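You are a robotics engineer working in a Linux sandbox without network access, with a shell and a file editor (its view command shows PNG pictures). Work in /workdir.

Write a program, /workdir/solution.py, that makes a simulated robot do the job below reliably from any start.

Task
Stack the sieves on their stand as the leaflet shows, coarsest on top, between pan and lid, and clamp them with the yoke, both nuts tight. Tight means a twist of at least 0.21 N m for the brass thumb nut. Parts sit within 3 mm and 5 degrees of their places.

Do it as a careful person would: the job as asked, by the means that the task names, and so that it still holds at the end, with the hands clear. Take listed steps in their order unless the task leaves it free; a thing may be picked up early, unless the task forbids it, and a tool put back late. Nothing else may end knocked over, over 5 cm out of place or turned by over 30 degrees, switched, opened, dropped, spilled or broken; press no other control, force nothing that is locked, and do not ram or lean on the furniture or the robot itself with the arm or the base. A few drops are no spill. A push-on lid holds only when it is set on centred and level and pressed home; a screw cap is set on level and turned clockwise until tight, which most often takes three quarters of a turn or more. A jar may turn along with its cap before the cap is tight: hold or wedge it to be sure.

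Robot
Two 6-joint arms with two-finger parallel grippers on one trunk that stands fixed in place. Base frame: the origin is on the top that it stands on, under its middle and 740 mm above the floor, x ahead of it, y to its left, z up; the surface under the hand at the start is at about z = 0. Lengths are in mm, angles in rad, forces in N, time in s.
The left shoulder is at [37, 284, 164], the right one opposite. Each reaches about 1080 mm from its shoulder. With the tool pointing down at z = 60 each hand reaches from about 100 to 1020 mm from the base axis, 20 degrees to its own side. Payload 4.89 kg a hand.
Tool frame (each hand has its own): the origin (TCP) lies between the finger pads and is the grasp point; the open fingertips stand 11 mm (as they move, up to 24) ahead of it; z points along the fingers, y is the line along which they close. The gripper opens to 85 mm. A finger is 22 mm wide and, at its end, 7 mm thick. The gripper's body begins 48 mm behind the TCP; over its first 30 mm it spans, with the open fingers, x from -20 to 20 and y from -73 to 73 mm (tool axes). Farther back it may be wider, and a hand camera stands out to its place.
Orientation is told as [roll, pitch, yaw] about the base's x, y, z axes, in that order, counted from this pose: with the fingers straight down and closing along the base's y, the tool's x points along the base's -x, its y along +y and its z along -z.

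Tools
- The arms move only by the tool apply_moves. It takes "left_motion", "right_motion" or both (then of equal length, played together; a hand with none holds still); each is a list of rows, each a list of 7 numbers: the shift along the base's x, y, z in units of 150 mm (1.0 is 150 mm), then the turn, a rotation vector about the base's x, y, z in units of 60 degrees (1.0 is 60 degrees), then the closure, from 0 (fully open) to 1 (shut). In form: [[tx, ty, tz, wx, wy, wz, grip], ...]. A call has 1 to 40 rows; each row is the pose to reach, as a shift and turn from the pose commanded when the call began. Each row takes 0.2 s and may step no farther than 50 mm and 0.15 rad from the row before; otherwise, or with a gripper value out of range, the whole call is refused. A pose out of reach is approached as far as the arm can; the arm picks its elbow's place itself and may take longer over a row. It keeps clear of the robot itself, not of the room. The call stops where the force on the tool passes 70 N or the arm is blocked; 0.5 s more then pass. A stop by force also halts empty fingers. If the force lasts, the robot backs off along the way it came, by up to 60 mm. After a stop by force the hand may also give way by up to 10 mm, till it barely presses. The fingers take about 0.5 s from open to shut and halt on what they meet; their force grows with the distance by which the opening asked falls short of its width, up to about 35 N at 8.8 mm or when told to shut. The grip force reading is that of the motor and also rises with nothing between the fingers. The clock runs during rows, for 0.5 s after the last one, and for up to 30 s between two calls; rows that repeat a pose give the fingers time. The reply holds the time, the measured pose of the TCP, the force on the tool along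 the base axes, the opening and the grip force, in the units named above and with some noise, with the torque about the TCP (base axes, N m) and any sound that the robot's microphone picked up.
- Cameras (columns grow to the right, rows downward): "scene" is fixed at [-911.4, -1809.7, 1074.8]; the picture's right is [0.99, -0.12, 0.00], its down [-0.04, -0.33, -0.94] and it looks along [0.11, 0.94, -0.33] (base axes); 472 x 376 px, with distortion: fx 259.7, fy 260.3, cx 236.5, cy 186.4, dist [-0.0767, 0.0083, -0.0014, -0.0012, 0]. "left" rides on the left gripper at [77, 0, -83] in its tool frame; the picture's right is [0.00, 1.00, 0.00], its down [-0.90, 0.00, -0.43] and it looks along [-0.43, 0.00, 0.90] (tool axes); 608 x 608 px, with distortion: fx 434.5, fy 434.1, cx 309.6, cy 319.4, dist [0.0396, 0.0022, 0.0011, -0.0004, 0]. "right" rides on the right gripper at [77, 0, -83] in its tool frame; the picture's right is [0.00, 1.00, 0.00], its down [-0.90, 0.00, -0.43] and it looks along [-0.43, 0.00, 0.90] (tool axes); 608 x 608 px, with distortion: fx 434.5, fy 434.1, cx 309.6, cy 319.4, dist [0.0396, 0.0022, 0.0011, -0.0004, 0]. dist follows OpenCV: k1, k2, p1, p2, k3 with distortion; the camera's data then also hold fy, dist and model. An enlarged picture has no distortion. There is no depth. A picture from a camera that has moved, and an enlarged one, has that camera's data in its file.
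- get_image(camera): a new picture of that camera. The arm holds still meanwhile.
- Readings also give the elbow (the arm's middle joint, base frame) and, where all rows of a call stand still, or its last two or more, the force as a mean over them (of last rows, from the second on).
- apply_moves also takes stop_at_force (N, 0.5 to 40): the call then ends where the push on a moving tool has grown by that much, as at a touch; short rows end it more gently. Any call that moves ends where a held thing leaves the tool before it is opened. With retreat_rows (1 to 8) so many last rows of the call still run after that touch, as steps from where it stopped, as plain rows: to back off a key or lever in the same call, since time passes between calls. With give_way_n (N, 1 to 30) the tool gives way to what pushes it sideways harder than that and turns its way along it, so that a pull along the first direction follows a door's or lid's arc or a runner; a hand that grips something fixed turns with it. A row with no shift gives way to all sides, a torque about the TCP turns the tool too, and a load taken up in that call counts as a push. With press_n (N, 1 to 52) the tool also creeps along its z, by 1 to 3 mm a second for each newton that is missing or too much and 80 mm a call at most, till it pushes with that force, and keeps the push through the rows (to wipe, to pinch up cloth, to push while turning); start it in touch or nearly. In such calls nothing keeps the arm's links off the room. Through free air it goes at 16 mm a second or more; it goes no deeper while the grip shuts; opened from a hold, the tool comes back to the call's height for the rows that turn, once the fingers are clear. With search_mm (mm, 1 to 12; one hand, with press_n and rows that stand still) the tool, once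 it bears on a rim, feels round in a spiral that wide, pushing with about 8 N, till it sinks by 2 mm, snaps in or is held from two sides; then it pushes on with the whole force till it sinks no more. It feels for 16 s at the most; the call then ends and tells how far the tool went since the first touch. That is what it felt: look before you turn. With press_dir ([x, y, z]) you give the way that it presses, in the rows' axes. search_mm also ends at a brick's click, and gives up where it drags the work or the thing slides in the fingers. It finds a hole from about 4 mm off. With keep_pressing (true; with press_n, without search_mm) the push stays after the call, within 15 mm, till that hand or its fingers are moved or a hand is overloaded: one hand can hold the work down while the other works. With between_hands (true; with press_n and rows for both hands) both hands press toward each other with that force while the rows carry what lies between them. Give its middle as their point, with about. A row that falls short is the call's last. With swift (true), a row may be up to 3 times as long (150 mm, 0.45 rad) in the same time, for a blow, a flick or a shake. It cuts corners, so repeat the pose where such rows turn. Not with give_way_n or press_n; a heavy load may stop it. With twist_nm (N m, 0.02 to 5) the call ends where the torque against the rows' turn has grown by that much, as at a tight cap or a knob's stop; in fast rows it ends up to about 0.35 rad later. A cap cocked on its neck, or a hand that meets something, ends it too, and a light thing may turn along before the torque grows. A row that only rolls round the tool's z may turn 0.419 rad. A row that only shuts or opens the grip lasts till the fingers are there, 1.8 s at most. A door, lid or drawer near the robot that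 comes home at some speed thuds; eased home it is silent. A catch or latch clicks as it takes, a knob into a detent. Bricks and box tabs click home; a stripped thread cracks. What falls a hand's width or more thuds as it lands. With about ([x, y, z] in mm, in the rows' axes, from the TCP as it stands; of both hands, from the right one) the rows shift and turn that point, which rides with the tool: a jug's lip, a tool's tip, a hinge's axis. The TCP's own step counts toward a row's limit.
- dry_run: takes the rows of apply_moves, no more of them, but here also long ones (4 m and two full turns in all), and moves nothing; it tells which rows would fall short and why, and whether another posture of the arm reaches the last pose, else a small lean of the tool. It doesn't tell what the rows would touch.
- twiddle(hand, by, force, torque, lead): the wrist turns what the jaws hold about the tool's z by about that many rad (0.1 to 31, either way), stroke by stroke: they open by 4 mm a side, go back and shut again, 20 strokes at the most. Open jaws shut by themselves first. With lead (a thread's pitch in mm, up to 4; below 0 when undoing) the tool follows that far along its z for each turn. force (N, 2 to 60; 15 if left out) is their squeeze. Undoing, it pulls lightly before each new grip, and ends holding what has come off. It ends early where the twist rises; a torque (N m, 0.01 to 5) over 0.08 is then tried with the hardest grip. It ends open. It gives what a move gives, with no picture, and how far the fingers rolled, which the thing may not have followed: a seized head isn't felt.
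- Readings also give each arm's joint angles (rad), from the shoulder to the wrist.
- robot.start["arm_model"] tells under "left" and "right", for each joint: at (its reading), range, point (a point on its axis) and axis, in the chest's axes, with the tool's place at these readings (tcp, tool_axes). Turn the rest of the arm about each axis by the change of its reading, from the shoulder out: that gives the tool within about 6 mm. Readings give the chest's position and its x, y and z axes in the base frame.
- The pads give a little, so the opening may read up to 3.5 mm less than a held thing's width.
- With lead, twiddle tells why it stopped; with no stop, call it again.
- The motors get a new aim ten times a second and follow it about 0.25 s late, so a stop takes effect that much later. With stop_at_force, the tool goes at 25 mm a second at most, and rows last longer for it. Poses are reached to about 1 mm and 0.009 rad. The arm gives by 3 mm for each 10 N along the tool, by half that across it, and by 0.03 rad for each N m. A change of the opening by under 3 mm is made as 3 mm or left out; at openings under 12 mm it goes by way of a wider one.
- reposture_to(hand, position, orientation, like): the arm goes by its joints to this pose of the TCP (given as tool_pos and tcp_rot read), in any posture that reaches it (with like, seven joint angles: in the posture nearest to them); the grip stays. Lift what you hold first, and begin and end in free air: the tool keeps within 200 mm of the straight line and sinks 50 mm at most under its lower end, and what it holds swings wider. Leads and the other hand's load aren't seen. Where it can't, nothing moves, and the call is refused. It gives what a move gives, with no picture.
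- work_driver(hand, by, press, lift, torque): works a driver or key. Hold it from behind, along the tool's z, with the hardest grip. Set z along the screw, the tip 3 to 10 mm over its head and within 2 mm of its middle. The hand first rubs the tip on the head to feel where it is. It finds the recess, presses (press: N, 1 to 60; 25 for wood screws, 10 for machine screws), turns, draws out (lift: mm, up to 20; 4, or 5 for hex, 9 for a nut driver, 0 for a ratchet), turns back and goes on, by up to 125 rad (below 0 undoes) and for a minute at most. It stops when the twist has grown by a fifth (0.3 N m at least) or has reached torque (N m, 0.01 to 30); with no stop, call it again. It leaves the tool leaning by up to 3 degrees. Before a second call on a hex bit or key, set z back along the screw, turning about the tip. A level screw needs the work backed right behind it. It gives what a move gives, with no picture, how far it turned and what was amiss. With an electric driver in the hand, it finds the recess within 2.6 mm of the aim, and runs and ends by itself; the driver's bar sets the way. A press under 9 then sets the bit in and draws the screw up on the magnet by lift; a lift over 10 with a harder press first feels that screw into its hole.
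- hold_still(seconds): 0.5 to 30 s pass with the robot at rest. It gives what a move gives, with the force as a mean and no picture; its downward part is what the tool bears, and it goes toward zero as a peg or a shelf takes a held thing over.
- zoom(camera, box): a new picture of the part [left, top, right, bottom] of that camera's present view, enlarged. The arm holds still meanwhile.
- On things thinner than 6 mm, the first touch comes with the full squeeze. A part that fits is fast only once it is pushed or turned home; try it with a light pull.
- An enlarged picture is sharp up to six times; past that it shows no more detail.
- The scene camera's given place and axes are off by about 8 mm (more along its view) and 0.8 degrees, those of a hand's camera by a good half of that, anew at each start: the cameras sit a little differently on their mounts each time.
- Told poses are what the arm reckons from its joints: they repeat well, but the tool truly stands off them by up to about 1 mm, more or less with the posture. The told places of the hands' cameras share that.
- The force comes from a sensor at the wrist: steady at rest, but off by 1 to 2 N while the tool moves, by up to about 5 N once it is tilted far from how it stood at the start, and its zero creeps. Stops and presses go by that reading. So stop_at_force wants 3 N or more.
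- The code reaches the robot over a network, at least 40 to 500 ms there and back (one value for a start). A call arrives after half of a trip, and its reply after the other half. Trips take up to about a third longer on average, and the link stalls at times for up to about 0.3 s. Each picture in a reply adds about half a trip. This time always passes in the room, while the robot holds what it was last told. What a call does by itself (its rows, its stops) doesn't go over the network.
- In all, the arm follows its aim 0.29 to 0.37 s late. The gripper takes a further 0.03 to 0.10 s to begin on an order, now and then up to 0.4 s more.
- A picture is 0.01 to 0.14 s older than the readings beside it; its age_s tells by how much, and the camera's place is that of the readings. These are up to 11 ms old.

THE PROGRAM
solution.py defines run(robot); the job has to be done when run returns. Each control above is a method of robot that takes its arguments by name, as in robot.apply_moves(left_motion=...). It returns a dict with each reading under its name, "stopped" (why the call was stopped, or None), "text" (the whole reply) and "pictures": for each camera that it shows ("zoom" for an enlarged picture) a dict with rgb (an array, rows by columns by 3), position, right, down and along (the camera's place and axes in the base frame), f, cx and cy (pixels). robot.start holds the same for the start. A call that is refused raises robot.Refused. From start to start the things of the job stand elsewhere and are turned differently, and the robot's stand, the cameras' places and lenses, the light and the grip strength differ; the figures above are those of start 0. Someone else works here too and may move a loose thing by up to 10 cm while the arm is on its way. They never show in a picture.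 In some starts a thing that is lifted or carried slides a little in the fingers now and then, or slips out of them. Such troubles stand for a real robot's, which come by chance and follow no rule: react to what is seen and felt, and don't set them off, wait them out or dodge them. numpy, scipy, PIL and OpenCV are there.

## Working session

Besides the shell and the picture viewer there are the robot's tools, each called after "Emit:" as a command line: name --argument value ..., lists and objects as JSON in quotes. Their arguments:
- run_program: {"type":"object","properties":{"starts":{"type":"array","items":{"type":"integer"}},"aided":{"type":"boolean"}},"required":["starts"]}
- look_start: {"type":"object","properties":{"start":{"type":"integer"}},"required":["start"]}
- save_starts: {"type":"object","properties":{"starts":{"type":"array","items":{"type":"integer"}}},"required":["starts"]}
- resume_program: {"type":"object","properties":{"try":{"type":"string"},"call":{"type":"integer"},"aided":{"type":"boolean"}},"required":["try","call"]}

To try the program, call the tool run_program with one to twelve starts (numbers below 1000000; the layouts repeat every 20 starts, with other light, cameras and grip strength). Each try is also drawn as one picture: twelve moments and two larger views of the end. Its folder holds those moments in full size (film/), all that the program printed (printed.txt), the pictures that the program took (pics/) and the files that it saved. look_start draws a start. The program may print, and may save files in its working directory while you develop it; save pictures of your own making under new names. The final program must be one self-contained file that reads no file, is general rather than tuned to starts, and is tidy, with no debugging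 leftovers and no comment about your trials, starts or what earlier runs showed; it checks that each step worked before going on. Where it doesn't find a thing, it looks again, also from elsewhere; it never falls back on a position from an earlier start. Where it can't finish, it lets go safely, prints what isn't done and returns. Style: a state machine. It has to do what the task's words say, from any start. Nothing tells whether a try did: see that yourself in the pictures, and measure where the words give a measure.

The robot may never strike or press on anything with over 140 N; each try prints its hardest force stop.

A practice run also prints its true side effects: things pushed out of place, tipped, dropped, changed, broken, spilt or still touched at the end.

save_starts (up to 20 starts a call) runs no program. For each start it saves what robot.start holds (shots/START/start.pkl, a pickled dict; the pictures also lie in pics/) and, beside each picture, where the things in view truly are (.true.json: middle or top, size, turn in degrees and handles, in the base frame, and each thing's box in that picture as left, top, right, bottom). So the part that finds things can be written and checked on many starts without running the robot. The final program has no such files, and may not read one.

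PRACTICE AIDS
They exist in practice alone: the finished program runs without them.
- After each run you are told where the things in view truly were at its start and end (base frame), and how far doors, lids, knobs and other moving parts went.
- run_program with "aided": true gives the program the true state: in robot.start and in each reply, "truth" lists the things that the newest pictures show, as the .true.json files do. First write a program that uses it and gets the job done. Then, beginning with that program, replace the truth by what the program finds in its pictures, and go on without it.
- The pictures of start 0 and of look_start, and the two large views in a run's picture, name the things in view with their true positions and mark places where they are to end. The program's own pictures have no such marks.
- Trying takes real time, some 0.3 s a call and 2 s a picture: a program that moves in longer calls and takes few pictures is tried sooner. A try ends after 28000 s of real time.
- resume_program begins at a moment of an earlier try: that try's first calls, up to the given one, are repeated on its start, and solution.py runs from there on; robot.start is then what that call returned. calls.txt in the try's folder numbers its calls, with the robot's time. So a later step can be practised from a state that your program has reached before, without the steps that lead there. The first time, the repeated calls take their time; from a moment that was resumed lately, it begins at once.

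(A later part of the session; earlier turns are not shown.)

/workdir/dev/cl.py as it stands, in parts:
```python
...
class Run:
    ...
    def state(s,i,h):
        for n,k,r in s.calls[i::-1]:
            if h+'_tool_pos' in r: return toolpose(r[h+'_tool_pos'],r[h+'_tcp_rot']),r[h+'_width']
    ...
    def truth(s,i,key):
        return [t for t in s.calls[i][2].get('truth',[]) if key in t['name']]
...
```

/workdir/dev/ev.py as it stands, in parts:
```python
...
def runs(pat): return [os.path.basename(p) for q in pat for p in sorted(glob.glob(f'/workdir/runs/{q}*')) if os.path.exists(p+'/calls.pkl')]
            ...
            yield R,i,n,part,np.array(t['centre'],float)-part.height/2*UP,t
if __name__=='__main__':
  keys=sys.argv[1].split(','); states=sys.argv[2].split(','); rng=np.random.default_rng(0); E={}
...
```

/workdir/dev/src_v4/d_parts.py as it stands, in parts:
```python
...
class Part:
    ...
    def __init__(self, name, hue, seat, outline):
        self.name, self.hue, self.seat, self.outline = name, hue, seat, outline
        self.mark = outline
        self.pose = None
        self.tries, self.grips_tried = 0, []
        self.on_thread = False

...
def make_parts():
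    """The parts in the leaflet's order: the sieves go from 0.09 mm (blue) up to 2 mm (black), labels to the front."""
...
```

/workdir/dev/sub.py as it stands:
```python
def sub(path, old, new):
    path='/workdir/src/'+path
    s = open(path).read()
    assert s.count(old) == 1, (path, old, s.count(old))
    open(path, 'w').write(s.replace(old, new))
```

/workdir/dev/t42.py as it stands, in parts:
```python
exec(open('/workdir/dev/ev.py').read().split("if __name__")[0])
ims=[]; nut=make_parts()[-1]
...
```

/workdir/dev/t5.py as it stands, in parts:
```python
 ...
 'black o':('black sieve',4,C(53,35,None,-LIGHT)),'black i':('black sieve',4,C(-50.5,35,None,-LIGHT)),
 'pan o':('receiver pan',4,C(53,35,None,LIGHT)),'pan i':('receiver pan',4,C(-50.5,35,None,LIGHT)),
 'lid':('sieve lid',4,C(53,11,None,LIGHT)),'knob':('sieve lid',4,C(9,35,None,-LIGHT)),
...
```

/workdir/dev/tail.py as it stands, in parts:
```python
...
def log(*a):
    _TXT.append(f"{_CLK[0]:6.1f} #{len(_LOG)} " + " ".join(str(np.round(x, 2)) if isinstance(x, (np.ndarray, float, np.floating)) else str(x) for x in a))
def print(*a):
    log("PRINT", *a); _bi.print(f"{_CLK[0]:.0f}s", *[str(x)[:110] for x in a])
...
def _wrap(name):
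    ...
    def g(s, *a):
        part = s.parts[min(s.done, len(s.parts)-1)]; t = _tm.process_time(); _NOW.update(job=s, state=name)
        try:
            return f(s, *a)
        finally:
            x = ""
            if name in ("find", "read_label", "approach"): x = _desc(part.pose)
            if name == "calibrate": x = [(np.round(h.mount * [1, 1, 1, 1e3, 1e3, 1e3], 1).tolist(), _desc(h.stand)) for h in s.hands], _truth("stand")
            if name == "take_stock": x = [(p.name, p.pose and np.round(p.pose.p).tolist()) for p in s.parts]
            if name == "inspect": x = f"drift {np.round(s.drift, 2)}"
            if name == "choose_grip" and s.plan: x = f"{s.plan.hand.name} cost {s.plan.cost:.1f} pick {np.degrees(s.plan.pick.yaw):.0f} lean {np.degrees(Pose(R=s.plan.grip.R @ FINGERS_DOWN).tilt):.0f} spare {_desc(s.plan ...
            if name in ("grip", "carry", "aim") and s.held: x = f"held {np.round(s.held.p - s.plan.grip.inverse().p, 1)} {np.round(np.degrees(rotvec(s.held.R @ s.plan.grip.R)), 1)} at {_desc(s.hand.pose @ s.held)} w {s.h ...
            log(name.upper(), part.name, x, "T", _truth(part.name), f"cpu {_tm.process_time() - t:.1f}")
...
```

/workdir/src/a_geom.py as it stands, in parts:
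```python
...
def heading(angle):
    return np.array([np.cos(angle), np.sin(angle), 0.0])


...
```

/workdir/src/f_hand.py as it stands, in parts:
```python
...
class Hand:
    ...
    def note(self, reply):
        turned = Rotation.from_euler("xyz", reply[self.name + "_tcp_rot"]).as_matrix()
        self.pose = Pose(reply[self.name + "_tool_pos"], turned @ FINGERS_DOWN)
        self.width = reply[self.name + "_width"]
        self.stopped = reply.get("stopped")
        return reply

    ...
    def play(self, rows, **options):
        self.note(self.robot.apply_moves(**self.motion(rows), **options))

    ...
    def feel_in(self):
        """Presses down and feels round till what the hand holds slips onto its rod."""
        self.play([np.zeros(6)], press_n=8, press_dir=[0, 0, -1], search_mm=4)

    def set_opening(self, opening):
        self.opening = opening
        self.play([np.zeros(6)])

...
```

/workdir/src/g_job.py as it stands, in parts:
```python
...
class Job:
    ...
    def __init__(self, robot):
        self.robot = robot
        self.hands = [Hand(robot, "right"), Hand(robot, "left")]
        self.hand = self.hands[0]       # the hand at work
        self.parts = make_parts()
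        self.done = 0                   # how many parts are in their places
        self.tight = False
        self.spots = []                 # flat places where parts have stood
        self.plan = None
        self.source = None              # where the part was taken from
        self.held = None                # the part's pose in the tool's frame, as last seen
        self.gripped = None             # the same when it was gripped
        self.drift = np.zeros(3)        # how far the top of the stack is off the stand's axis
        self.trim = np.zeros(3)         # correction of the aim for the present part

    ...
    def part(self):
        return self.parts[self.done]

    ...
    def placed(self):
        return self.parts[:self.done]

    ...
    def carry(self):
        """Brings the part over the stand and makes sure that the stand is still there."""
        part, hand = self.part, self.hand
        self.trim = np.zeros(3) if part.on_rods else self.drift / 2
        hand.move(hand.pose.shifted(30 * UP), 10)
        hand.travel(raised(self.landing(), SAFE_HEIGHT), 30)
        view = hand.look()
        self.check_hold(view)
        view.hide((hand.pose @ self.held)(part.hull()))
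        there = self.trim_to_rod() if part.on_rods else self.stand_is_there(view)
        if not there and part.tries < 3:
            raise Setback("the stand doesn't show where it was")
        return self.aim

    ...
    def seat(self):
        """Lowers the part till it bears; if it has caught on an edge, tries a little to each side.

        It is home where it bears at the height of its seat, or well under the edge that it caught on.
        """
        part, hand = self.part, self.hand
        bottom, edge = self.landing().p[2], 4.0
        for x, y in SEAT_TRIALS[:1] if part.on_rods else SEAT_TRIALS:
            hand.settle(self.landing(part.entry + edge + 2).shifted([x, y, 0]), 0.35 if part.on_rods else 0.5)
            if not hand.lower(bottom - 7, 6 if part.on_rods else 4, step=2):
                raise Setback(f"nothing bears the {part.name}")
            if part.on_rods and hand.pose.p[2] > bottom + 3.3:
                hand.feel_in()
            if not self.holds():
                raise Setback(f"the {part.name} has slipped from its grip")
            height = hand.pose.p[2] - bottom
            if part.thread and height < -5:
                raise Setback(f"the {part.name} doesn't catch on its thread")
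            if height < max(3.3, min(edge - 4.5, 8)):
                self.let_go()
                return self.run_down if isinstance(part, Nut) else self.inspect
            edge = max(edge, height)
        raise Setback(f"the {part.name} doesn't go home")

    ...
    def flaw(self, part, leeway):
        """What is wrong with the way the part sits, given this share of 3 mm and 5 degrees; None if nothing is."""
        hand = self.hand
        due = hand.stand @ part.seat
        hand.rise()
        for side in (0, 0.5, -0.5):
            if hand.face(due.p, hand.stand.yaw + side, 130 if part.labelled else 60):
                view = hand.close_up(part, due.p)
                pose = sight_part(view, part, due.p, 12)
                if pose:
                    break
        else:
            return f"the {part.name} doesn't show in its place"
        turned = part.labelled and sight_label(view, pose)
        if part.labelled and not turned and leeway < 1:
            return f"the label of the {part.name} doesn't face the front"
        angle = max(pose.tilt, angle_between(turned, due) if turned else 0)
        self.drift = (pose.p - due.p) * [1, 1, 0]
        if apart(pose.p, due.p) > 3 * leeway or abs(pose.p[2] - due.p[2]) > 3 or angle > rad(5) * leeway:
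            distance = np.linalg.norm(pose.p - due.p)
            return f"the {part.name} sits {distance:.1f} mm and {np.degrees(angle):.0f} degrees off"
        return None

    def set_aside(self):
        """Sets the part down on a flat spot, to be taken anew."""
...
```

View /workdir/runs/021_start125/film.png

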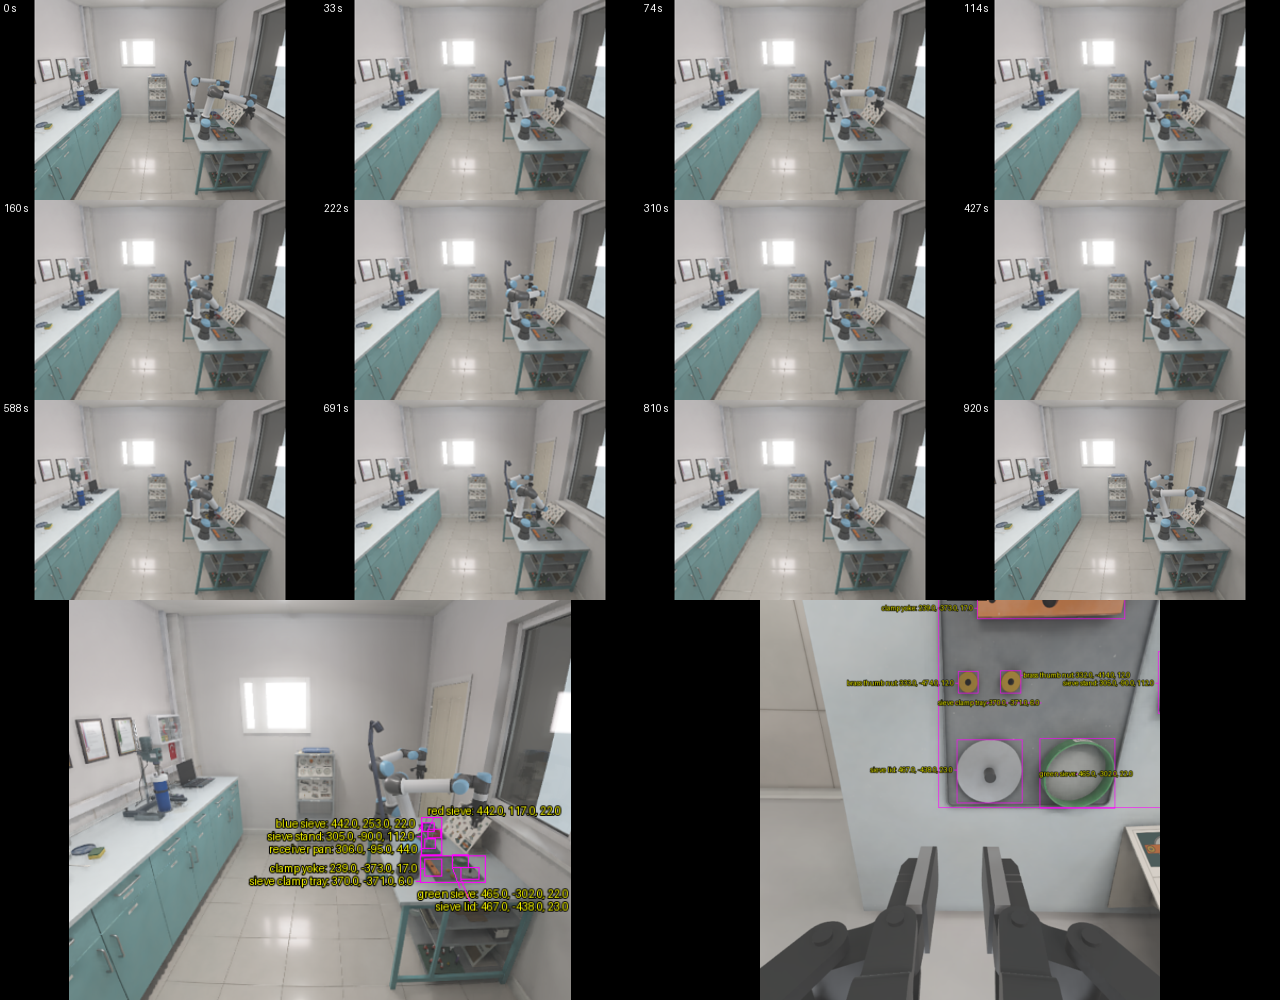

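```bash
cd /workdir && cat > dev/t44.py <<'EOF'
import re,glob,sys,numpy as np
Z=dict(zip(['pan','blue sieve','green sieve','yellow sieve','red sieve','black sieve','lid'],[40.5,67.5,94.5,121.5,148.5,175.5,203.5]))
from collections import Counter
C=Counter()
for f in sorted(sum([glob.glob(f'/workdir/runs/{p}*/log.txt') for p in sys.argv[1:]],[])):
    L=open(f).read().split('\n'); n=0
    for i,l in enumerate(L):
        if ' AIM ' in l: n=0; aim=l
        if "'stop_at_force': 4}" in l: n+=1
        m=re.search(r' SEAT (pan|\w+ sieve|lid)  T (\[.*\]) cpu',l)
        if m:
            t=eval(m[2]); C[m[1],'n']+=1; C[m[1],'retry']+=n>1
            if t and (t[0][0][2]-Z[m[1]]>1 or t[0][2]>0):
                C[m[1],'high']+=1
                nxt=[x for x in L[i+1:i+8] if 'sight_part' in x or 'PRINT' in x][:2]
                print(f.split('/')[3],m[1],t[0],'touches',n,' | '.join(re.sub(r'.*(near \[.*?\]|PRINT)','',x)[:70] for x in nxt))
print(sorted(C.items()))
EOF
python3 dev/t44.py 016 017 018 019 020 021 | grep -v "021_start125 pan.*touches 10"
```

```text
016_start101 black sieve ([319.0, -56.0, 179.0], -92.0, 7) touches 2  [320.9 -57.  159.9] yaw 0.0 tilt 6.5 |  inspect: the black sieve sits 4.0 mm and 10 degrees off
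016_start102 pan ([305.0, 10.0, 42.0], -44.0, 2) touches 1  [304.7  10.5  25.3] yaw 0.0 tilt 0.0 |  [437.9 353.6   3.7] yaw 0.0 tilt 0.0
016_start105 pan ([305.0, -90.0, 42.0], -30.0, 2) touches 1  [303.1 -90.6  26. ] yaw 0.0 tilt 3.1 |  inspect: the pan sits 3.5 mm and 3 degrees off
016_start105 pan ([305.0, -90.0, 42.0], -28.0, 2) touches 9  seat: the pan doesn't go home |  [305.3 -91.1  23.5] yaw 0.0 tilt 0.0
017_start110 pan ([317.0, -30.0, 45.0], -46.0, 3) touches 10  seat: the pan doesn't go home |  None
017_start110 pan ([318.0, -33.0, 42.0], 13.0, 2) touches 1  [318.2 -33.2  25.6] yaw 0.0 tilt 0.0 |  [436.6 303.3   3.8] yaw 0.0 tilt 0.0
017_start111 black sieve ([318.0, -26.0, 183.0], -95.0, 1) touches 10  seat: the black sieve doesn't go home |  [288.6 317.1  25.4] yaw 0.0 tilt 0.0
017_start113 pan ([255.0, 12.0, 45.0], 8.0, 1) touches 10  seat: the pan doesn't go home |  [ 279.2 -191.1    4.3] yaw 0.0 tilt 0.0
017_start114 pan ([314.0, -34.0, 42.0], 7.0, 2) touches 1  [314.6 -35.3  24.4] yaw 0.0 tilt 0.0 |  [437.5 303.8   3.6] yaw 0.0 tilt 0.0
019_start116 pan ([305.0, -40.0, 42.0], -41.0, 2) touches 1  [306.5 -39.7  25.7] yaw 0.0 tilt 0.0 |  [435.9 302.9   3.9] yaw 0.0 tilt 0.0
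020_start107 pan ([309.0, 13.0, 42.0], -41.0, 1) touches 1  [309.3  12.2  24.3] yaw 0.0 tilt 0.0 |  [436.7 353.6   3.3] yaw 0.0 tilt 0.0
020_start111 pan ([319.0, -33.0, 42.0], 2.0, 2) touches 1  [320.8 -33.7  25.4] yaw 0.0 tilt 0.0 |  [441.4 316.7   3.8] yaw 0.0 tilt 0.0
021_start123 pan ([319.0, -54.0, 44.0], -54.0, 3) touches 10  seat: the pan doesn't go home |  [ 329.  -245.7    4.6] yaw 0.0 tilt 0.0
021_start123 pan ([318.0, -56.0, 42.0], -5.0, 2) touches 1  [317.8 -55.4  25.7] yaw 0.0 tilt 0.0 |  [438.4 303.6   3.9] yaw 0.0 tilt 0.0
021_start125 pan ([305.0, -89.0, 43.0], -30.0, 2) touches 1  [314.2 -90.5  28.4] yaw -0.5 tilt 22.2 |  inspect: the pan sits 11.0 mm and 22 degrees off
021_start126 pan ([319.0, -24.0, 42.0], -47.0, 2) touches 1  [319.7 -24.6  24.2] yaw 0.0 tilt 0.0 |  [436.  304.    3.7] yaw 0.0 tilt 0.0
021_start128 pan ([305.0, 61.0, 42.0], -42.0, 2) touches 1  [306.   60.9  25.4] yaw 0.0 tilt 0.0 |  [436.9 402.4   3.8] yaw 0.0 tilt 0.0
[(('black sieve', 'high'), 2), (('black sieve', 'n'), 42), (('black sieve', 'retry'), 6), (('blue sieve', 'n'), 43), (('blue sieve', 'retry'), 7), (('green sieve', 'n'), 37), (('green sieve', 'retry'), 0), (('lid', 'n'), 38), (('lid', 'retry'), 0), (('pan', 'high'), 24), (('pan', 'n'), 52), (('pan', 'retry'), 14), (('red sieve', 'n'), 37), (('red sieve', 'retry'), 0), (('yellow sieve', 'n'), 40), (('yellow sieve', 'retry'), 1)]
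```

```bash
cd /workdir && cat > dev/t45.py <<'EOF'
exec(open('/workdir/dev/ev.py').read().split("if __name__")[0])
for name in runs(sys.argv[1:]):
    R=Run(name); idx=[i for i,n in enumerate(R.notes) if n and n['state']=='seat' and n['done']==0]
    if not idx: continue
    first=[i for i in idx if i-idx[0]==idx.index(i)]
    st=[t for c in R.calls[:idx[0]] for t in c[2].get('truth',[]) if 'stand' in t['name']][-1]['centre']
    n=R.note(first[0]); out=[]
    for i in first[:7]:
        k,rep=R.calls[i][1],R.calls[i][2]; t=R.truth(i,'receiver')
        kind='L' if 'stop_at_force' in k else 'o' if len(k['right_motion'])==1 and not np.any(k['right_motion'][0][:6]) else 'm'
        tool=R.state(i,'right')[0]; est=(tool@n['held']).p-n['stand'].p
        out.append(f"{kind} {(np.array(t[0]['centre'])-[st[0],st[1],40]).astype(int).tolist()}t{t[0]['tilt']}"+(f" est {np.round(est-[0,0,23],1).tolist()} T{np.round(rep['right_torque'],2).tolist()}" if kind=='L' else '') if t else kind)
    tool=R.state(first[0],'right')[0]; d=tool.p-n['stand'].p
    print(name[4:],'side %.0f'%np.degrees(np.arctan2(d[1],d[0])),' | '.join(out))
EOF
export OMP_NUM_THREADS=1; python3 dev/t45.py 016 017 021 2>&1 | cut -c1-330
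```

```text
start100 side -180 m [0, 1, 10]t0 | L [0, 0, 3]t0 est [-0.3, 0.1, 2.8] T[0.04, 0.11, 0.0] | o [0, 0, 1]t0 | m [0, 0, 1]t0
start101 side -176 m [0, 0, 10]t0 | m [0, 1, 10]t1 | L [0, 1, 3]t0 est [-0.4, 0.1, 2.5] T[0.03, 0.19, -0.02] | o [0, 1, 1]t0 | m [0, 1, 1]t0
start102 side 179 m [1, 0, 10]t1 | L [0, 1, 3]t1 est [-0.3, 0.1, 3.1] T[-0.01, 0.1, 0.0] | o [0, 0, 2]t2 | m [0, 0, 2]t2
start104 side -2 m [1, 1, 10]t0 | m [1, 1, 11]t0 | m [0, 2, 10]t0 | m [0, 1, 10]t0 | L [0, 1, 1]t0 est [0.2, -0.3, 0.5] T[0.01, -0.12, 0.02] | o [0, 1, 1]t0 | m [0, 1, 1]t0
start105 side -180 m [-2, 0, 18]t4 | m [-1, -1, 17]t4 | m [-1, 0, 18]t4 | L [-1, 0, 4]t4 est [0.3, 0.3, -3.8] T[-0.01, 0.02, 0.01] | o [0, 0, 2]t2 | m [0, 0, 2]t2
start109 side 0 m [-1, 0, 10]t1 | L [-1, 0, 1]t0 est [0.0, -0.4, 0.1] T[0.02, 0.07, 0.01] | o [-1, 0, 1]t0 | m [-1, 0, 1]t0
start103 side 3 m [1, 1, 14]t1 | m [0, 0, 13]t1 | m [0, 2, 14]t0 | m [1, 0, 13]t1 | m [0, 1, 14]t0 | m [0, 1, 14]t1 | L [0, 0, 3]t0 est [0.0, -0.2, 3.3] T[0.02, 0.07, 0.01]
start106 side 176 m [0, 1, 14]t0 | m [0, 1, 15]t1 | m [-1, 0, 15]t0 | m [0, 0, 14]t0 | m [-1, 1, 14]t0 | L [-1, 1, 1]t1 est [0.1, 0.0, 0.3] T[-0.02, 0.05, 0.0] | o [-1, 1, 1]t0
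start107 side 177 m [-1, 0, 14]t0 | m [0, 0, 14]t1 | m [0, 1, 15]t1 | L [0, 0, 3]t1 est [0.3, -0.1, 3.2] T[-0.03, 0.06, 0.0] | o [-1, 0, 1]t0 | m [-1, 0, 1]t0
start108 side 1 m [1, 0, 15]t0 | L [0, 0, 1]t0 est [0.1, 0.2, -0.9] T[-0.04, 0.02, 0.01] | o [0, 0, 1]t0 | m [0, 0, 1]t0
start110 side 1 m [0, 4, 7]t2 | m [-2, 3, 7]t1 | m [0, 3, 7]t2 | m [-1, 3, 7]t1 | L [0, 3, 6]t0 est [0.6, -0.5, 11.2] T[-0.08, -0.05, 0.03] | m [-1, 3, 15]t1 | m [0, 4, 15]t1
start111 side 175 m [0, 0, 14]t0 | m [1, 0, 14]t0 | L [0, 0, 1]t0 est [0.4, 0.0, 0.2] T[-0.11, -0.05, 0.03] | o [0, 0, 1]t0 | m [0, 0, 1]t0
start112 side 176 m [0, 0, 15]t0 | m [0, 0, 14]t0 | L [0, 0, 1]t0 est [0.0, 0.1, 0.4] T[0.04, 0.04, 0.02] | o [0, 0, 1]t0 | m [0, 0, 1]t0
start113 side 1 m [-2, 2, 10]t0 | m [-1, 2, 10]t0 | L [0, 2, 5]t1 est [0.8, 0.0, 9.0] T[0.05, -0.05, 0.0] | m [0, 2, 15]t0 | m [1, 2, 15]t1 | L [1, 2, 5]t1 est [1.9, -0.3, 8.8] T[0.06, -0.12, 0.02] | m [-2, 2, 15]t0
start114 side -178 m [0, 0, 13]t0 | L [0, 0, 3]t0 est [0.2, 0.5, 3.1] T[-0.04, -0.03, -0.02] | o [0, 0, 2]t2 | m [0, 0, 2]t2
start115 side -6 m [0, 0, 14]t0 | m [1, 0, 14]t0 | m [1, 0, 14]t0 | L [1, 0, 1]t0 est [-0.2, 0.3, 0.1] T[-0.01, -0.1, 0.04] | o [1, 1, 1]t0 | m [1, 1, 1]t0
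start116 side -179 m [-1, -1, 14]t1 | L [0, 0, 1]t0 est [-0.1, -0.6, -0.1] T[0.01, 0.04, 0.04] | o [0, 0, 1]t0 | m [0, 0, 1]t0
start117 side -177 m [0, 0, 14]t1 | m [0, 0, 14]t1 | L [-1, 0, 1]t0 est [0.0, 0.3, 0.0] T[-0.03, 0.02, -0.01] | o [-1, 0, 1]t0 | m [-1, 0, 1]t0
start118 side -179 m [0, -1, 15]t0 | L [0, 0, 2]t1 est [0.3, 0.1, 0.8] T[0.04, 0.07, 0.02] | o [0, 0, 1]t0 | m [0, 0, 1]t0
start119 side 179 m [0, 0, 14]t1 | m [0, 0, 14]t1 | L [0, 0, 1]t0 est [0.5, 0.2, 0.5] T[-0.07, 0.04, 0.03] | o [0, 0, 1]t0 | m [0, 0, 1]t0
start120 side 179 m [1, 0, 14]t1 | m [1, -1, 14]t1 | m [1, -1, 14]t1 | m [1, 0, 14]t1 | L [0, 0, 3]t0 est [-0.5, 0.8, 2.3] T[-0.08, 0.1, 0.01] | o [0, 0, 1]t0 | m [0, 0, 1]t0
start121 side -175 m [0, 0, 13]t1 | m [1, 1, 13]t1 | m [1, 1, 14]t1 | m [0, 1, 13]t0 | m [1, 1, 14]t1 | m [0, -1, 13]t1 | L [0, 0, 1]t0 est [-0.8, -0.8, 0.7] T[0.01, 0.04, -0.02]
start122 side -180 m [-1, 1, 14]t0 | m [0, 0, 14]t0 | m [0, 0, 15]t0 | L [0, 0, 1]t0 est [0.1, -0.7, 0.1] T[-0.02, -0.07, 0.01] | o [0, 0, 1]t0 | m [0, 0, 1]t0
start123 side 178 m [1, 1, 10]t1 | L [0, 1, 4]t1 est [-0.3, -0.1, 8.0] T[0.01, 0.09, -0.01] | m [2, 2, 14]t1 | L [2, 2, 5]t1 est [1.2, 0.1, 9.1] T[0.01, 0.03, -0.03] | m [-1, 2, 15]t1 | L [0, 1, 4]t1 est [-0.9, -0.3, 7.4] T[-0.01, 0.06, 0.0] | m [0, 3, 15]t1
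start124 side 178 m [0, 1, 14]t0 | L [0, 1, 1]t0 est [0.1, -0.2, 0.1] T[0.17, -0.05, 0.0] | o [0, 1, 1]t0 | m [0, 1, 1]t0
start125 side 177 m [0, 1, 15]t0 | L [0, 1, 4]t1 est [-0.1, 0.2, 2.9] T[-0.03, 0.08, -0.03] | o [0, 1, 3]t2 | m [0, 1, 3]t2
start126 side 176 m [0, 1, 15]t0 | m [-1, 1, 15]t0 | L [-1, 1, 3]t0 est [0.1, 0.5, 2.6] T[0.01, 0.07, 0.0] | o [0, 1, 2]t2 | m [0, 1, 2]t2
start127 side 179 m [0, 0, 14]t0 | L [0, 0, 1]t0 est [-0.2, 0.0, -0.3] T[0.02, 0.03, 0.01] | o [0, 0, 1]t0 | m [0, 0, 1]t0
start128 side -180 m [0, 1, 13]t1 | m [1, 0, 14]t1 | m [0, 1, 14]t0 | m [1, 1, 14]t0 | L [0, 1, 3]t2 est [0.3, 0.4, 2.9] T[0.06, 0.04, -0.01] | o [0, 1, 2]t2 | m [0, 1, 2]t2
start129 side 180 m [-1, 0, 14]t1 | m [0, -1, 13]t1 | m [-1, 0, 13]t1 | m [-1, -1, 14]t1 | m [1, -1, 15]t0 | m [-1, 0, 14]t0 | L [0, -1, 1]t0 est [0.2, 0.2, 0.9] T[-0.12, 0.02, -0.02]
```

```bash
cd /workdir && cat > dev/t46.py <<'EOF'
exec(open('/workdir/dev/ev.py').read().split("if __name__")[0])
parts=make_parts(); D={}
for name in runs(sys.argv[1:]):
    R=Run(name)
    for i,n in enumerate(R.notes):
        if n and n['state']=='seat' and 'stop_at_force' in R.calls[i][1]:
            n=R.note(i); p=parts[n['done']]; t=R.truth(i,'receiver' if p.name=='pan' else 'nut' if 'nut' in p.name else p.name); t=[x for x in t if x['centre'][2]>p.seat.p[2]-10]
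            tool=R.state(i,n['hand'])[0]; est=(tool@n['held']).p[2]-p.seat.p[2]-p.thread
            if not t: continue
            t=min(t,key=lambda x:np.linalg.norm(x['centre']-tool.p))
            D.setdefault('sieve' if 'sieve' in p.name and 'black' not in p.name else p.name[-5:],[]).append((round(t['centre'][2]-p.height/2-p.seat.p[2]-p.thread,1),round(est,1)))
for k,v in D.items():
    print(k)
    for z in sorted(set(a for a,b in v)):
        e=sorted(b for a,b in v if a==z); print('   true',z,len(e),[float(x) for x in (e if len(e)<14 else e[:4]+[np.median(e)]+e[-7:])])
EOF
export OMP_NUM_THREADS=1; python3 dev/t46.py 016 017 020 021 2>&1 | cut -c1-200
```

```text
pan
   true 0.5 19 [-0.9, -0.3, -0.1, 0.0, 0.3, 0.5, 0.5, 0.7, 0.8, 0.8, 0.9, 4.0]
   true 1.5 6 [0.8, 1.8, 2.5, 5.5, 6.0, 6.2]
   true 2.5 14 [2.2, 2.2, 2.3, 2.5, 3.0, 3.1, 3.1, 3.2, 3.3, 8.0, 8.1, 8.7]
   true 3.5 8 [-3.8, 2.9, 4.4, 7.4, 7.5, 8.0, 8.1, 8.2]
   true 4.5 22 [-1.4, 3.5, 3.5, 3.9, 8.5, 9.1, 9.2, 9.2, 9.7, 9.9, 10.5, 10.9]
   true 5.5 75 [4.4, 4.5, 4.6, 4.7, 5.5, 10.4, 10.4, 10.4, 10.5, 10.9, 11.2, 11.3]
   true 6.5 23 [5.6, 5.7, 5.8, 5.8, 6.2, 6.3, 6.3, 6.3, 6.4, 6.4, 6.5, 10.2]
sieve
   true 0.5 174 [-2.0, -1.7, -1.7, -1.6, -0.1, 1.8, 2.2, 3.8, 4.0, 4.0, 4.1, 4.2]
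   true 1.5 1 [2.6]
   true 3.5 3 [4.0, 4.1, 8.2]
   true 4.5 9 [3.5, 4.0, 4.1, 4.1, 4.2, 4.3, 4.7, 5.1, 8.5]
   true 5.5 5 [4.4, 4.5, 4.5, 5.0, 8.7]
   true 6.5 4 [3.1, 3.2, 5.8, 5.9]
   true 7.5 13 [7.7, 8.3, 10.3, 11.5, 11.5, 11.5, 11.7, 11.8, 12.0, 12.1, 12.1, 12.2, 12.4]
   true 8.5 2 [8.0, 12.4]
lid
   true 0.5 33 [-0.6, -0.4, -0.4, -0.3, 0.2, 0.3, 0.4, 0.4, 0.4, 0.4, 0.4, 0.5]
yoke
   true 0.0 25 [-1.2, -0.7, -0.6, -0.5, -0.2, 0.1, 0.1, 0.1, 0.2, 0.2, 0.5, 0.5]
   true 1.0 1 [0.5]
   true 3.0 6 [2.0, 2.1, 2.8, 3.0, 3.2, 3.4]
t nut
   true -0.3 12 [0.1, 0.5, 0.6, 0.7, 0.7, 0.7, 0.8, 0.9, 1.1, 1.1, 1.1, 1.5]
   true 8.7 14 [8.6, 8.9, 9.0, 9.2, 9.5, 9.5, 9.6, 9.6, 9.7, 9.9, 10.1, 10.2]
   true 9.7 5 [10.4, 10.4, 10.4, 10.6, 10.7]
d nut
   true -0.3 14 [0.4, 0.4, 0.5, 0.6, 0.8500000000000001, 0.9, 0.9, 1.0, 1.1, 1.1, 1.1, 1.2]
   true 8.7 14 [4.6, 8.4, 9.1, 9.2, 9.4, 9.4, 9.6, 9.7, 9.7, 10.0, 10.1, 10.1]
   true 9.7 3 [10.5, 10.6, 11.0]
```

```bash
cd /workdir && for r in 021_start125 021_start126 021_start128 017_start114 016_start102; do echo $r; grep -n "stop_at_force" runs/$r/calls.txt | sed -n 1,2p | cut -c1-200; grep -m1 "'stop_at_force': 4" runs/$r/log.txt | cut -c1-60; done; sed -n 86,92p runs/021_start125/calls.txt | cut -c1-200
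cat > dev/x_ease.py <<'EOF'
import numpy as np
MODE='circle'
def run(robot):
    def show(tag,r):
        t=[(x['centre'],x['tilt']) for x in r.get('truth',[]) if 'receiver' in x['name'] or 'stand' in x['name']]
        print(tag,r['right_tool_pos'],r['right_force'],r['right_width'],t,(r.get('stopped') or '')[:150])
    show('start',robot.start)
    if MODE=='search':
        r=robot.apply_moves(right_motion=[[0,0,0,0,0,0,1]],press_n=8,press_dir=[0,0,-1],search_mm=3)
    else:
        rows=[[1.2*np.cos(a)/150,1.2*np.sin(a)/150,0,0,0,0,1] for a in np.linspace(0,4*np.pi,17)]+[[0,0,0,0,0,0,1]]*3
        r=robot.apply_moves(right_motion=rows,press_n=4,press_dir=[0,0,-1])
    show(MODE,r)
    r=robot.apply_moves(right_motion=[[0,0,0,0,0,0,.76]]); show('open',r)
    r=robot.apply_moves(right_motion=[[0,0,z/150,0,0,0,.76] for z in (30,60,90)]); show('up',r)
EOF
cp dev/x_ease.py solution.py
```

```text
021_start125
 135.4 #90    apply_moves {'stop_at_force': 4} stopped in ro
021_start126
 157.0 #90    apply_moves {'stop_at_force': 4} stopped in ro
021_start128
 134.4 #94    apply_moves {'stop_at_force': 4} stopped in ro
017_start114
 149.2 #117    apply_moves {'stop_at_force': 4} stopped in r
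016_start102
  94.3 #91    apply_moves {'stop_at_force': 4} stopped in ro
86 128.5 s get_image
87 131.8 s apply_moves
88 131.8 s get_image
89 133.2 s apply_moves
90 135.4 s apply_moves
91 136.6 s apply_moves
92 138.5 s apply_moves
```

Emit:
resume_program --try "021_start125" --call 90 --aided true

```text
start 125: the program ran to its end; ended at 143 s after 3 calls; force stops 0; side effects: none; picture: runs/022_start125/film.png
truly, at the start (base frame, mm): sieve stand middle [305.0, -90.0, 112.0], turned -90.0 degrees; receiver pan middle [331.0, -304.0, 22.0], turned -89.0 degrees; blue sieve middle [442.0, 253.0, 22.0], turned -120.0 degrees; green sieve middle [465.0, -302.0, 22.0], turned -102.0 degrees; yellow sieve middle [302.0, 118.0, 22.0], turned -86.0 degrees; red sieve middle [442.0, 117.0, 22.0], turned -69.0 degrees; sieve lid middle [467.0, -438.0, 23.0], turned -89.0 degrees; clamp yoke middle [239.0, -373.0, 17.0], turned -89.0 degrees; sieve stack leaflet middle [655.0, 26.0, 133.0], turned -87.0 degrees; sieve clamp tray middle [370.0, -371.0, 6.0], turned -89.0 degrees; sieve tray middle [370.0, 186.0, 5.0], turned -90.0 degrees
truly, at the end (base frame, mm): sieve stand middle [305.0, -90.0, 112.0], turned -90.0 degrees; receiver pan middle [305.0, -90.0, 41.0], turned -31.0 degrees; blue sieve middle [442.0, 253.0, 22.0], turned -120.0 degrees; green sieve middle [465.0, -302.0, 22.0], turned -102.0 degrees; yellow sieve middle [302.0, 118.0, 22.0], turned -86.0 degrees; red sieve middle [442.0, 117.0, 22.0], turned -69.0 degrees; black sieve middle [302.0, 254.0, 22.0], turned -52.0 degrees; sieve lid middle [467.0, -438.0, 23.0], turned -89.0 degrees; clamp yoke middle [239.0, -373.0, 17.0], turned -89.0 degrees; sieve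 tray middle [370.0, 186.0, 5.0], turned -90.0 degrees; sieve clamp tray middle [370.0, -371.0, 6.0], turned -89.0 degrees; sieve stack leaflet middle [655.0, 26.0, 133.0], turned -87.0 degrees
truly, parts that move: card tray right front ear turns from 90 (shut) to 0 (open) degrees: 0 at the start, 0 to 0 on the way, 0 at the end; card tray right outer wall turns from 90 (shut) to 0 (open) degrees: 0 at the start, 0 to 0 on the way, 0 at the end
start [253.9, -88.3, 66.7] [0.2, 0.0, -1.1] 3.6 [([305.0, -90.0, 112.0], 0), ([305.0, -89.0, 44.0], 1)] stopped in row 9 (right hand): the force on the tool changed by as much as was asked; the commanded pose now lies on the row's line, as far along as t
circle [254.2, -88.4, 64.2] [-1.3, -4.4, 3.7] 3.6 [([305.0, -90.0, 112.0], 0), ([305.0, -90.0, 41.0], 1)] 
open [254.2, -88.4, 64.2] [0.1, -0.4, 0.4] 20.0 [([305.0, -90.0, 112.0], 0), ([305.0, -90.0, 41.0], 0)] 
up [254.0, -88.2, 152.7] [-0.7, -0.4, 0.2] 20.0 [([305.0, -90.0, 112.0], 0), ([305.0, -90.0, 41.0], 0)]
```

Emit:
resume_program --try "021_start126" --call 90 --aided true

```text
start 126: the program ran to its end; ended at 165 s after 3 calls; force stops 0; side effects: none; picture: runs/023_start126/film.png
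truly, at the start (base frame, mm): sieve stand middle [319.0, -25.0, 112.0], turned -92.0 degrees; receiver pan middle [328.0, -246.0, 22.0], turned -93.0 degrees; blue sieve middle [437.0, 303.0, 22.0], turned -120.0 degrees; green sieve middle [462.0, -252.0, 22.0], turned -106.0 degrees; yellow sieve middle [297.0, 167.0, 22.0], turned -86.0 degrees; red sieve middle [437.0, 167.0, 22.0], turned -69.0 degrees; black sieve middle [297.0, 303.0, 22.0], turned -52.0 degrees; sieve lid middle [463.0, -398.0, 23.0], turned 162.0 degrees; clamp yoke middle [232.0, -310.0, 17.0], turned -93.0 degrees; sieve stack leaflet middle [645.0, -44.0, 133.0], turned -89.0 degrees; sieve tray middle [365.0, 235.0, 5.0], turned -90.0 degrees; sieve clamp tray middle [363.0, -315.0, 6.0], turned -93.0 degrees
truly, at the end (base frame, mm): sieve stand middle [319.0, -25.0, 112.0], turned -92.0 degrees; receiver pan middle [318.0, -24.0, 41.0], turned -47.0 degrees; blue sieve middle [437.0, 303.0, 22.0], turned -120.0 degrees; green sieve middle [462.0, -252.0, 22.0], turned -106.0 degrees; yellow sieve middle [297.0, 167.0, 22.0], turned -86.0 degrees; red sieve middle [437.0, 167.0, 22.0], turned -69.0 degrees; black sieve middle [297.0, 303.0, 22.0], turned -52.0 degrees; sieve lid middle [463.0, -398.0, 23.0], turned 162.0 degrees; clamp yoke middle [232.0, -310.0, 17.0], turned -93.0 degrees; sieve tray middle [365.0, 235.0, 5.0], turned -90.0 degrees; sieve clamp tray middle [363.0, -315.0, 6.0], turned -93.0 degrees; sieve stack leaflet middle [645.0, -44.0, 133.0], turned -89.0 degrees
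truly, parts that move: card tray right outer wall turns from 90 (shut) to 0 (open) degrees: 0 at the start, 0 to 0 on the way, 0 at the end
start [267.4, -21.4, 65.8] [0.1, -0.1, -0.9] 3.1 [([319.0, -25.0, 112.0], 0), ([318.0, -24.0, 43.0], 0)] stopped in row 8 (right hand): the force on the tool changed by as much as was asked; the commanded pose now lies on the row's line, as far along as t
circle [267.6, -21.9, 63.5] [2.2, -0.4, 0.7] 3.1 [([319.0, -25.0, 112.0], 0), ([318.0, -24.0, 41.0], 0)] 
open [267.1, -21.9, 62.8] [-0.2, -0.1, 0.5] 20.1 [([319.0, -25.0, 112.0], 0), ([318.0, -24.0, 41.0], 0)] 
up [267.0, -22.0, 152.6] [0.2, -0.1, 0.1] 20.1 [([319.0, -25.0, 112.0], 0), ([318.0, -24.0, 41.0], 0)]
```

Emit:
resume_program --try "021_start128" --call 94 --aided true

```text
start 128: the program ran to its end; ended at 141 s after 3 calls; force stops 0; side effects: none; picture: runs/024_start128/film.png
truly, at the start (base frame, mm): sieve stand middle [305.0, 60.0, 112.0], turned -90.0 degrees; receiver pan middle [327.0, -143.0, 22.0], turned -92.0 degrees; blue sieve middle [437.0, 403.0, 22.0], turned -120.0 degrees; green sieve middle [460.0, -148.0, 22.0], turned -105.0 degrees; red sieve middle [437.0, 267.0, 22.0], turned -69.0 degrees; black sieve middle [297.0, 403.0, 22.0], turned -52.0 degrees; sieve lid middle [456.0, -284.0, 23.0], turned -92.0 degrees; sieve stack leaflet middle [654.0, 39.0, 133.0], turned -88.0 degrees; sieve clamp tray middle [362.0, -213.0, 6.0], turned -92.0 degrees; sieve tray middle [365.0, 335.0, 5.0], turned -90.0 degrees
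truly, at the end (base frame, mm): sieve stand middle [305.0, 60.0, 112.0], turned -90.0 degrees; receiver pan middle [306.0, 60.0, 41.0], turned -43.0 degrees; blue sieve middle [437.0, 403.0, 22.0], turned -120.0 degrees; green sieve middle [460.0, -148.0, 22.0], turned -105.0 degrees; yellow sieve middle [297.0, 267.0, 22.0], turned -86.0 degrees; red sieve middle [437.0, 267.0, 22.0], turned -69.0 degrees; black sieve middle [297.0, 403.0, 22.0], turned -52.0 degrees; sieve lid middle [456.0, -284.0, 23.0], turned -92.0 degrees; sieve clamp tray middle [362.0, -213.0, 6.0], turned -92.0 degrees; sieve tray middle [365.0, 335.0, 5.0], turned -90.0 degrees; sieve stack leaflet middle [654.0, 39.0, 133.0], turned -88.0 degrees
truly, parts that move: card tray right front ear turns from 90 (shut) to 0 (open) degrees: 0 at the start, 0 to 0 on the way, 0 at the end; card tray right outer wall turns from 90 (shut) to 0 (open) degrees: 0 at the start, 0 to 0 on the way, 0 at the end
start [254.4, 60.2, 66.8] [-0.2, -0.4, -1.3] 3.7 [([305.0, 60.0, 112.0], 0), ([305.0, 61.0, 43.0], 2)] stopped in row 9 (right hand): the force on the tool changed by as much as was asked; the commanded pose now lies on the row's line, as far along as t
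circle [255.0, 59.6, 64.0] [0.1, -0.8, 1.0] 3.7 [([305.0, 60.0, 112.0], 0), ([306.0, 60.0, 41.0], 0)] 
open [254.7, 59.6, 63.1] [0.1, -0.3, 0.4] 20.0 [([305.0, 60.0, 112.0], 0), ([306.0, 60.0, 41.0], 0)] 
up [254.7, 59.4, 153.4] [0.5, -0.1, -0.5] 20.0 [([305.0, 60.0, 112.0], 0), ([306.0, 60.0, 41.0], 0)]
```

```bash
cd /workdir && python3 - <<'EOF'
exec(open('/workdir/dev/sub.py').read())
sub('f_hand.py','''    def set_opening(self, opening):''','''    def ease_in(self):
        """Presses down lightly and goes round a small circle twice, so that what the hand holds drops into its ring."""
        circle = [[*(1.2 / 150 * heading(angle)), 0, 0, 0] for angle in np.linspace(0, 4 * np.pi, 17)]
        self.play(circle + [np.zeros(6)] * 3, press_n=4, press_dir=[0, 0, -1])

    def set_opening(self, opening):''')
sub('g_job.py','''                hand.feel_in()
''','''                hand.feel_in()
            elif isinstance(part, Pan) and hand.pose.p[2] > bottom + 1.5:
                hand.ease_in()
''')
sub('g_job.py','''        self.drift = np.zeros(3)        # how far the top of the stack is off the stand's axis
''','')
sub('g_job.py','''        self.trim = np.zeros(3) if part.on_rods else self.drift / 2
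''','''        self.trim = self.placed[-1].drift / 2 if self.placed and not part.on_rods else np.zeros(3)
''')
sub('g_job.py','''        self.drift = (pose.p - due.p) * [1, 1, 0]
''','')
sub('g_job.py','''degrees off"
        return None
''','''degrees off"
        part.drift = (pose.p - due.p) * [1, 1, 0]
        return None
''')
sub('d_parts.py','''        self.pose = None
''','''        self.pose = None
        self.drift = np.zeros(3)    # how far it sits beside its seat, once it is there
''')
EOF
sed -i 's/x = f"drift {np.round(s.drift, 2)}"/x = f"drift {np.round(part.drift, 2)}"/' dev/tail.py
for f in runs/01[67]*/log.txt runs/02[01]*/log.txt; do grep -B32 "PRINT inspect: the .*sieve sits" $f | grep -E "READ_LABEL|GRIP |AIM|sight_label|INSPECT|PRINT inspect" | grep -v CHOOSE | sed -E 's/ +/ /g; s/cpu.*//; s/held \[.*\] at//; s/w [0-9.]+//; s/off \[[^]]*\]//; s/\[ ?[-0-9. ]+\] yaw/yaw/' | cut -c1-150 | sed "s|^|${f:5:12} |"; done | grep -v "READ_LABEL" | tail -75
```

```text
017_start103  376.9 #280 .sight_label yaw -175.0 tilt 0.0
017_start103  376.9 #280 INSPECT black sieve drift [-0.58 -0.62 0. ] T [([318.0, -56.0, 176.0], -85.0, 0)] 
017_start103  376.9 #280 PRINT inspect: the black sieve sits 1.2 mm and 4 degrees off
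017_start115  99.0 #84 GRIP pan  yaw -60.0 tilt 0.0  T [([328.0, -247.0, 22.0], -90.0, 0)] 
017_start115  109.9 #90 AIM pan  yaw -4.0 tilt 0.1   T [([316.0, -51.0, 60.0], -34.0, 0)] 
017_start115  123.7 #99 INSPECT pan drift [0.34 0.53 0. ] T [([316.0, -50.0, 41.0], -34.0, 0)] 
017_start115  132.7 #107 .sight_label [437.2 302.4 3.6] ya tilt 0.0
017_start115  146.5 #116 GRIP blue sieve  [434.7 302.1 4. ] ya tilt 0.0 w 3.8 T [([435.0, 303.0, 22.0], -121.0, 0)] 
017_start115  158.5 #122 AIM blue sieve  [315.1 -51.5 70.5] ya tilt 0.1 w 3.5  T [([317.0, -51.0, 87.0], -98.0, 0)] 
017_start115  172.0 #131 .sight_label [316. -52. 50.] ya tilt 0.0
017_start115  172.0 #131 INSPECT blue sieve drift [ 0.87 -0. -0. ] T [([316.0, -51.0, 68.0], -98.0, 0)] 
017_start115  172.0 #131 PRINT inspect: the blue sieve sits 0.9 mm and 5 degrees off
021_start118  204.8 #142 GRIP green sieve  [ 460.9 -251.1 3.4] ya tilt 0.0 w 3.9 T [([461.0, -252.0, 22.0], -104.0, 0)] 
021_start118  214.3 #148 AIM green sieve  yaw -179.6 tilt 0.3   T [([305.0, -41.0, 115.0], -90.0, 0)] 
021_start118  225.3 #156 .sight_label [306. -39.7 76.4] ya tilt 0.0
021_start118  225.3 #156 INSPECT green sieve drift [ 0.67 0.27 -0. ] T [([305.0, -40.0, 95.0], -90.0, 0)] 
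021_start118  233.7 #164 .sight_label yaw -176.0 tilt 0.0
021_start118  245.3 #172 GRIP yellow sieve  yaw -176.0 tilt 0.0  T [([295.0, 166.0, 22.0], -87.0, 0)] 
021_start118  254.2 #178 AIM yellow sieve  [303.3 -39.1 124.6] ya tilt 0.3 w 3.9  T [([305.0, -39.0, 142.0], -93.0, 0)] 
021_start118  265.9 #187 .sight_label [303.3 -40.3 103.4] ya tilt 0.0
021_start118  265.9 #187 INSPECT yellow sieve drift [ 0.18 0.11 -0. ] T [([305.0, -40.0, 122.0], -93.0, 0)] 
021_start118  265.9 #187 PRINT inspect: the yellow sieve sits 0.6 mm and 4 degrees off
021_start121  134.6 #82 GRIP pan  [ 319.2 -257.7 4.3] ya tilt 0.0 w 4.0 T [([320.0, -259.0, 22.0], -86.0, 0)] 
021_start121  145.5 #88 AIM pan  yaw -177.1 tilt 0.2   T [([319.0, -55.0, 59.0], -35.0, 1)] 
021_start121  162.0 #100 INSPECT pan drift [ 0.2 -0.26 0. ] T [([318.0, -55.0, 41.0], -35.0, 0)] 
021_start121  171.5 #108 .sight_label [437.6 302.2 3.7] ya tilt 0.0
021_start121  186.1 #117 GRIP blue sieve  [437.3 301.7 4.1] ya tilt 0.0 w 4.0 T [([437.0, 302.0, 22.0], -120.0, 0)] 
021_start121  198.0 #123 AIM blue sieve  yaw -176.8 tilt 0.1   T [([319.0, -54.0, 88.0], -92.0, 1)] 
021_start121  209.1 #130 .sight_label [319. -55.9 49.7] ya tilt 0.0
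021_start121  209.1 #130 INSPECT blue sieve drift [ 0.61 -0. -0. ] T [([319.0, -55.0, 68.0], -92.0, 0)] 
021_start121  209.1 #130 PRINT inspect: the blue sieve sits 0.7 mm and 5 degrees off
021_start121  221.1 #141 .sight_label [318.3 -54.6 49.9] ya tilt 0.0
021_start121  232.9 #149 GRIP blue sieve  yaw -2.0 tilt 0.0  T [([319.0, -54.0, 68.0], -93.0, 0)] 
021_start121  241.5 #155 AIM blue sieve  [317.5 -54. 70.5] ya tilt 0.4 w 4.0  T [([318.0, -55.0, 88.0], -88.0, 0)] 
021_start121  253.4 #163 .sight_label [318.3 -55.3 50. ] ya tilt 0.0
021_start121  253.4 #163 INSPECT blue sieve drift [ 0.48 -1.05 -0. ] T [([319.0, -56.0, 68.0], -91.0, 0)] 
021_start121  253.4 #163 PRINT inspect: the blue sieve sits 1.2 mm and 4 degrees off
021_start121  319.9 #217 GRIP green sieve  [ 451.3 -250.2 3.9] ya tilt 0.0 w 4.0 T [([452.0, -251.0, 22.0], -99.0, 0)] 
021_start121  329.9 #223 AIM green sieve  yaw -176.6 tilt 0.1   T [([319.0, -55.0, 115.0], -86.0, 0)] 
021_start121  342.0 #231 .sight_label yaw -176.0 tilt 0.0
021_start121  342.0 #231 INSPECT green sieve drift [ 0.28 0.74 -0. ] T [([318.0, -54.0, 95.0], -86.0, 0)] 
021_start121  351.8 #239 .sight_label yaw -176.0 tilt 0.0
021_start121  366.3 #248 GRIP yellow sieve  yaw -176.0 tilt 0.0  T [([297.0, 166.0, 22.0], -87.0, 0)] 
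021_start121  376.1 #254 AIM yellow sieve  yaw -177.0 tilt 0.3   T [([319.0, -54.0, 136.0], -92.0, 0)] 
021_start121  392.1 #266 .sight_label [319.1 -55.6 103.8] ya tilt 0.0
021_start121  392.1 #266 INSPECT yellow sieve drift [ 0.79 0.28 -0. ] T [([319.0, -54.0, 122.0], -91.0, 0)] 
021_start121  392.1 #266 PRINT inspect: the yellow sieve sits 0.9 mm and 4 degrees off
021_start127  139.2 #85 GRIP pan  [ 327.5 -189.4 4. ] ya tilt 0.0 w 4.0 T [([327.0, -190.0, 22.0], -86.0, 0)] 
021_start127  149.7 #91 AIM pan  [309.5 12.7 43.4] ya tilt 0.3 w 4.0  T [([309.0, 12.0, 61.0], -40.0, 0)] 
021_start127  160.9 #98 INSPECT pan drift [-0.25 0.56 0. ] T [([309.0, 13.0, 41.0], -39.0, 0)] 
021_start127  170.2 #106 .sight_label [436.6 352.6 4.1] ya tilt 0.0
021_start127  183.4 #114 GRIP blue sieve  [435.9 352.9 4.2] ya tilt 0.0 w 4.0 T [([437.0, 353.0, 22.0], -120.0, 0)] 
021_start127  194.7 #120 AIM blue sieve  [308.3 13.1 67.4] ya tilt 0.1 w 3.6  T [([309.0, 14.0, 85.0], -96.0, 1)] 
021_start127  206.7 #128 .sight_label [308.8 12.2 49.9] ya tilt 0.0
021_start127  206.7 #128 INSPECT blue sieve drift [ 0.32 -0.19 -0. ] T [([309.0, 13.0, 68.0], -96.0, 0)] 
021_start127  206.7 #128 PRINT inspect: the blue sieve sits 0.4 mm and 4 degrees off
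021_start129  119.8 #85 GRIP pan  [ 328.7 -233.9 4.4] ya tilt 0.0 w 4.0 T [([327.0, -234.0, 22.0], -90.0, 0)] 
021_start129  129.1 #91 AIM pan  yaw -179.8 tilt 0.2   T [([315.0, -47.0, 60.0], -53.0, 0)] 
021_start129  143.0 #103 INSPECT pan drift [0.45 0.3 0. ] T [([316.0, -47.0, 41.0], -54.0, 0)] 
021_start129  150.1 #111 .sight_label [439.4 306.5 3.8] ya tilt 0.0
021_start129  161.9 #119 GRIP blue sieve  [438.8 306.7 3.8] ya tilt 0.0 w 4.0 T [([440.0, 306.0, 22.0], -120.0, 0)] 
021_start129  172.3 #125 AIM blue sieve  yaw -179.7 tilt 0.0   T [([317.0, -47.0, 86.0], -85.0, 0)] 
021_start129  186.2 #137 .sight_label yaw -175.0 tilt 0.0
021_start129  186.2 #137 INSPECT blue sieve drift [ 0.89 -1.15 -0. ] T [([316.0, -47.0, 68.0], -85.0, 0)] 
021_start129  186.2 #137 PRINT inspect: the blue sieve sits 1.5 mm and 5 degrees off
021_start129  240.2 #186 GRIP green sieve  [ 462.6 -234.1 4. ] ya tilt 0.0 w 4.0 T [([462.0, -234.0, 22.0], -102.0, 0)] 
021_start129  249.3 #192 AIM green sieve  yaw -179.5 tilt 0.1   T [([317.0, -46.0, 114.0], -89.0, 0)] 
021_start129  258.8 #199 .sight_label yaw -179.0 tilt 0.0
021_start129  258.8 #199 INSPECT green sieve drift [ 1.5 0.63 -0. ] T [([317.0, -46.0, 95.0], -89.0, 0)] 
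021_start129  267.4 #207 .sight_label yaw -176.0 tilt 0.0
021_start129  279.7 #215 GRIP yellow sieve  yaw -176.0 tilt 0.0  T [([299.0, 170.0, 22.0], -87.0, 0)] 
021_start129  288.5 #221 AIM yellow sieve  [316. -45.6 123.5] ya tilt 0.3 w 3.6  T [([317.0, -46.0, 141.0], -95.0, 0)] 
021_start129  297.9 #228 .sight_label [315.7 -45.6 104. ] ya tilt 0.0
021_start129  297.9 #228 INSPECT yellow sieve drift [ 1.04 0.29 -0. ] T [([317.0, -46.0, 122.0], -94.0, 0)] 
021_start129  297.9 #228 PRINT inspect: the yellow sieve sits 1.1 mm and 4 degrees off
```

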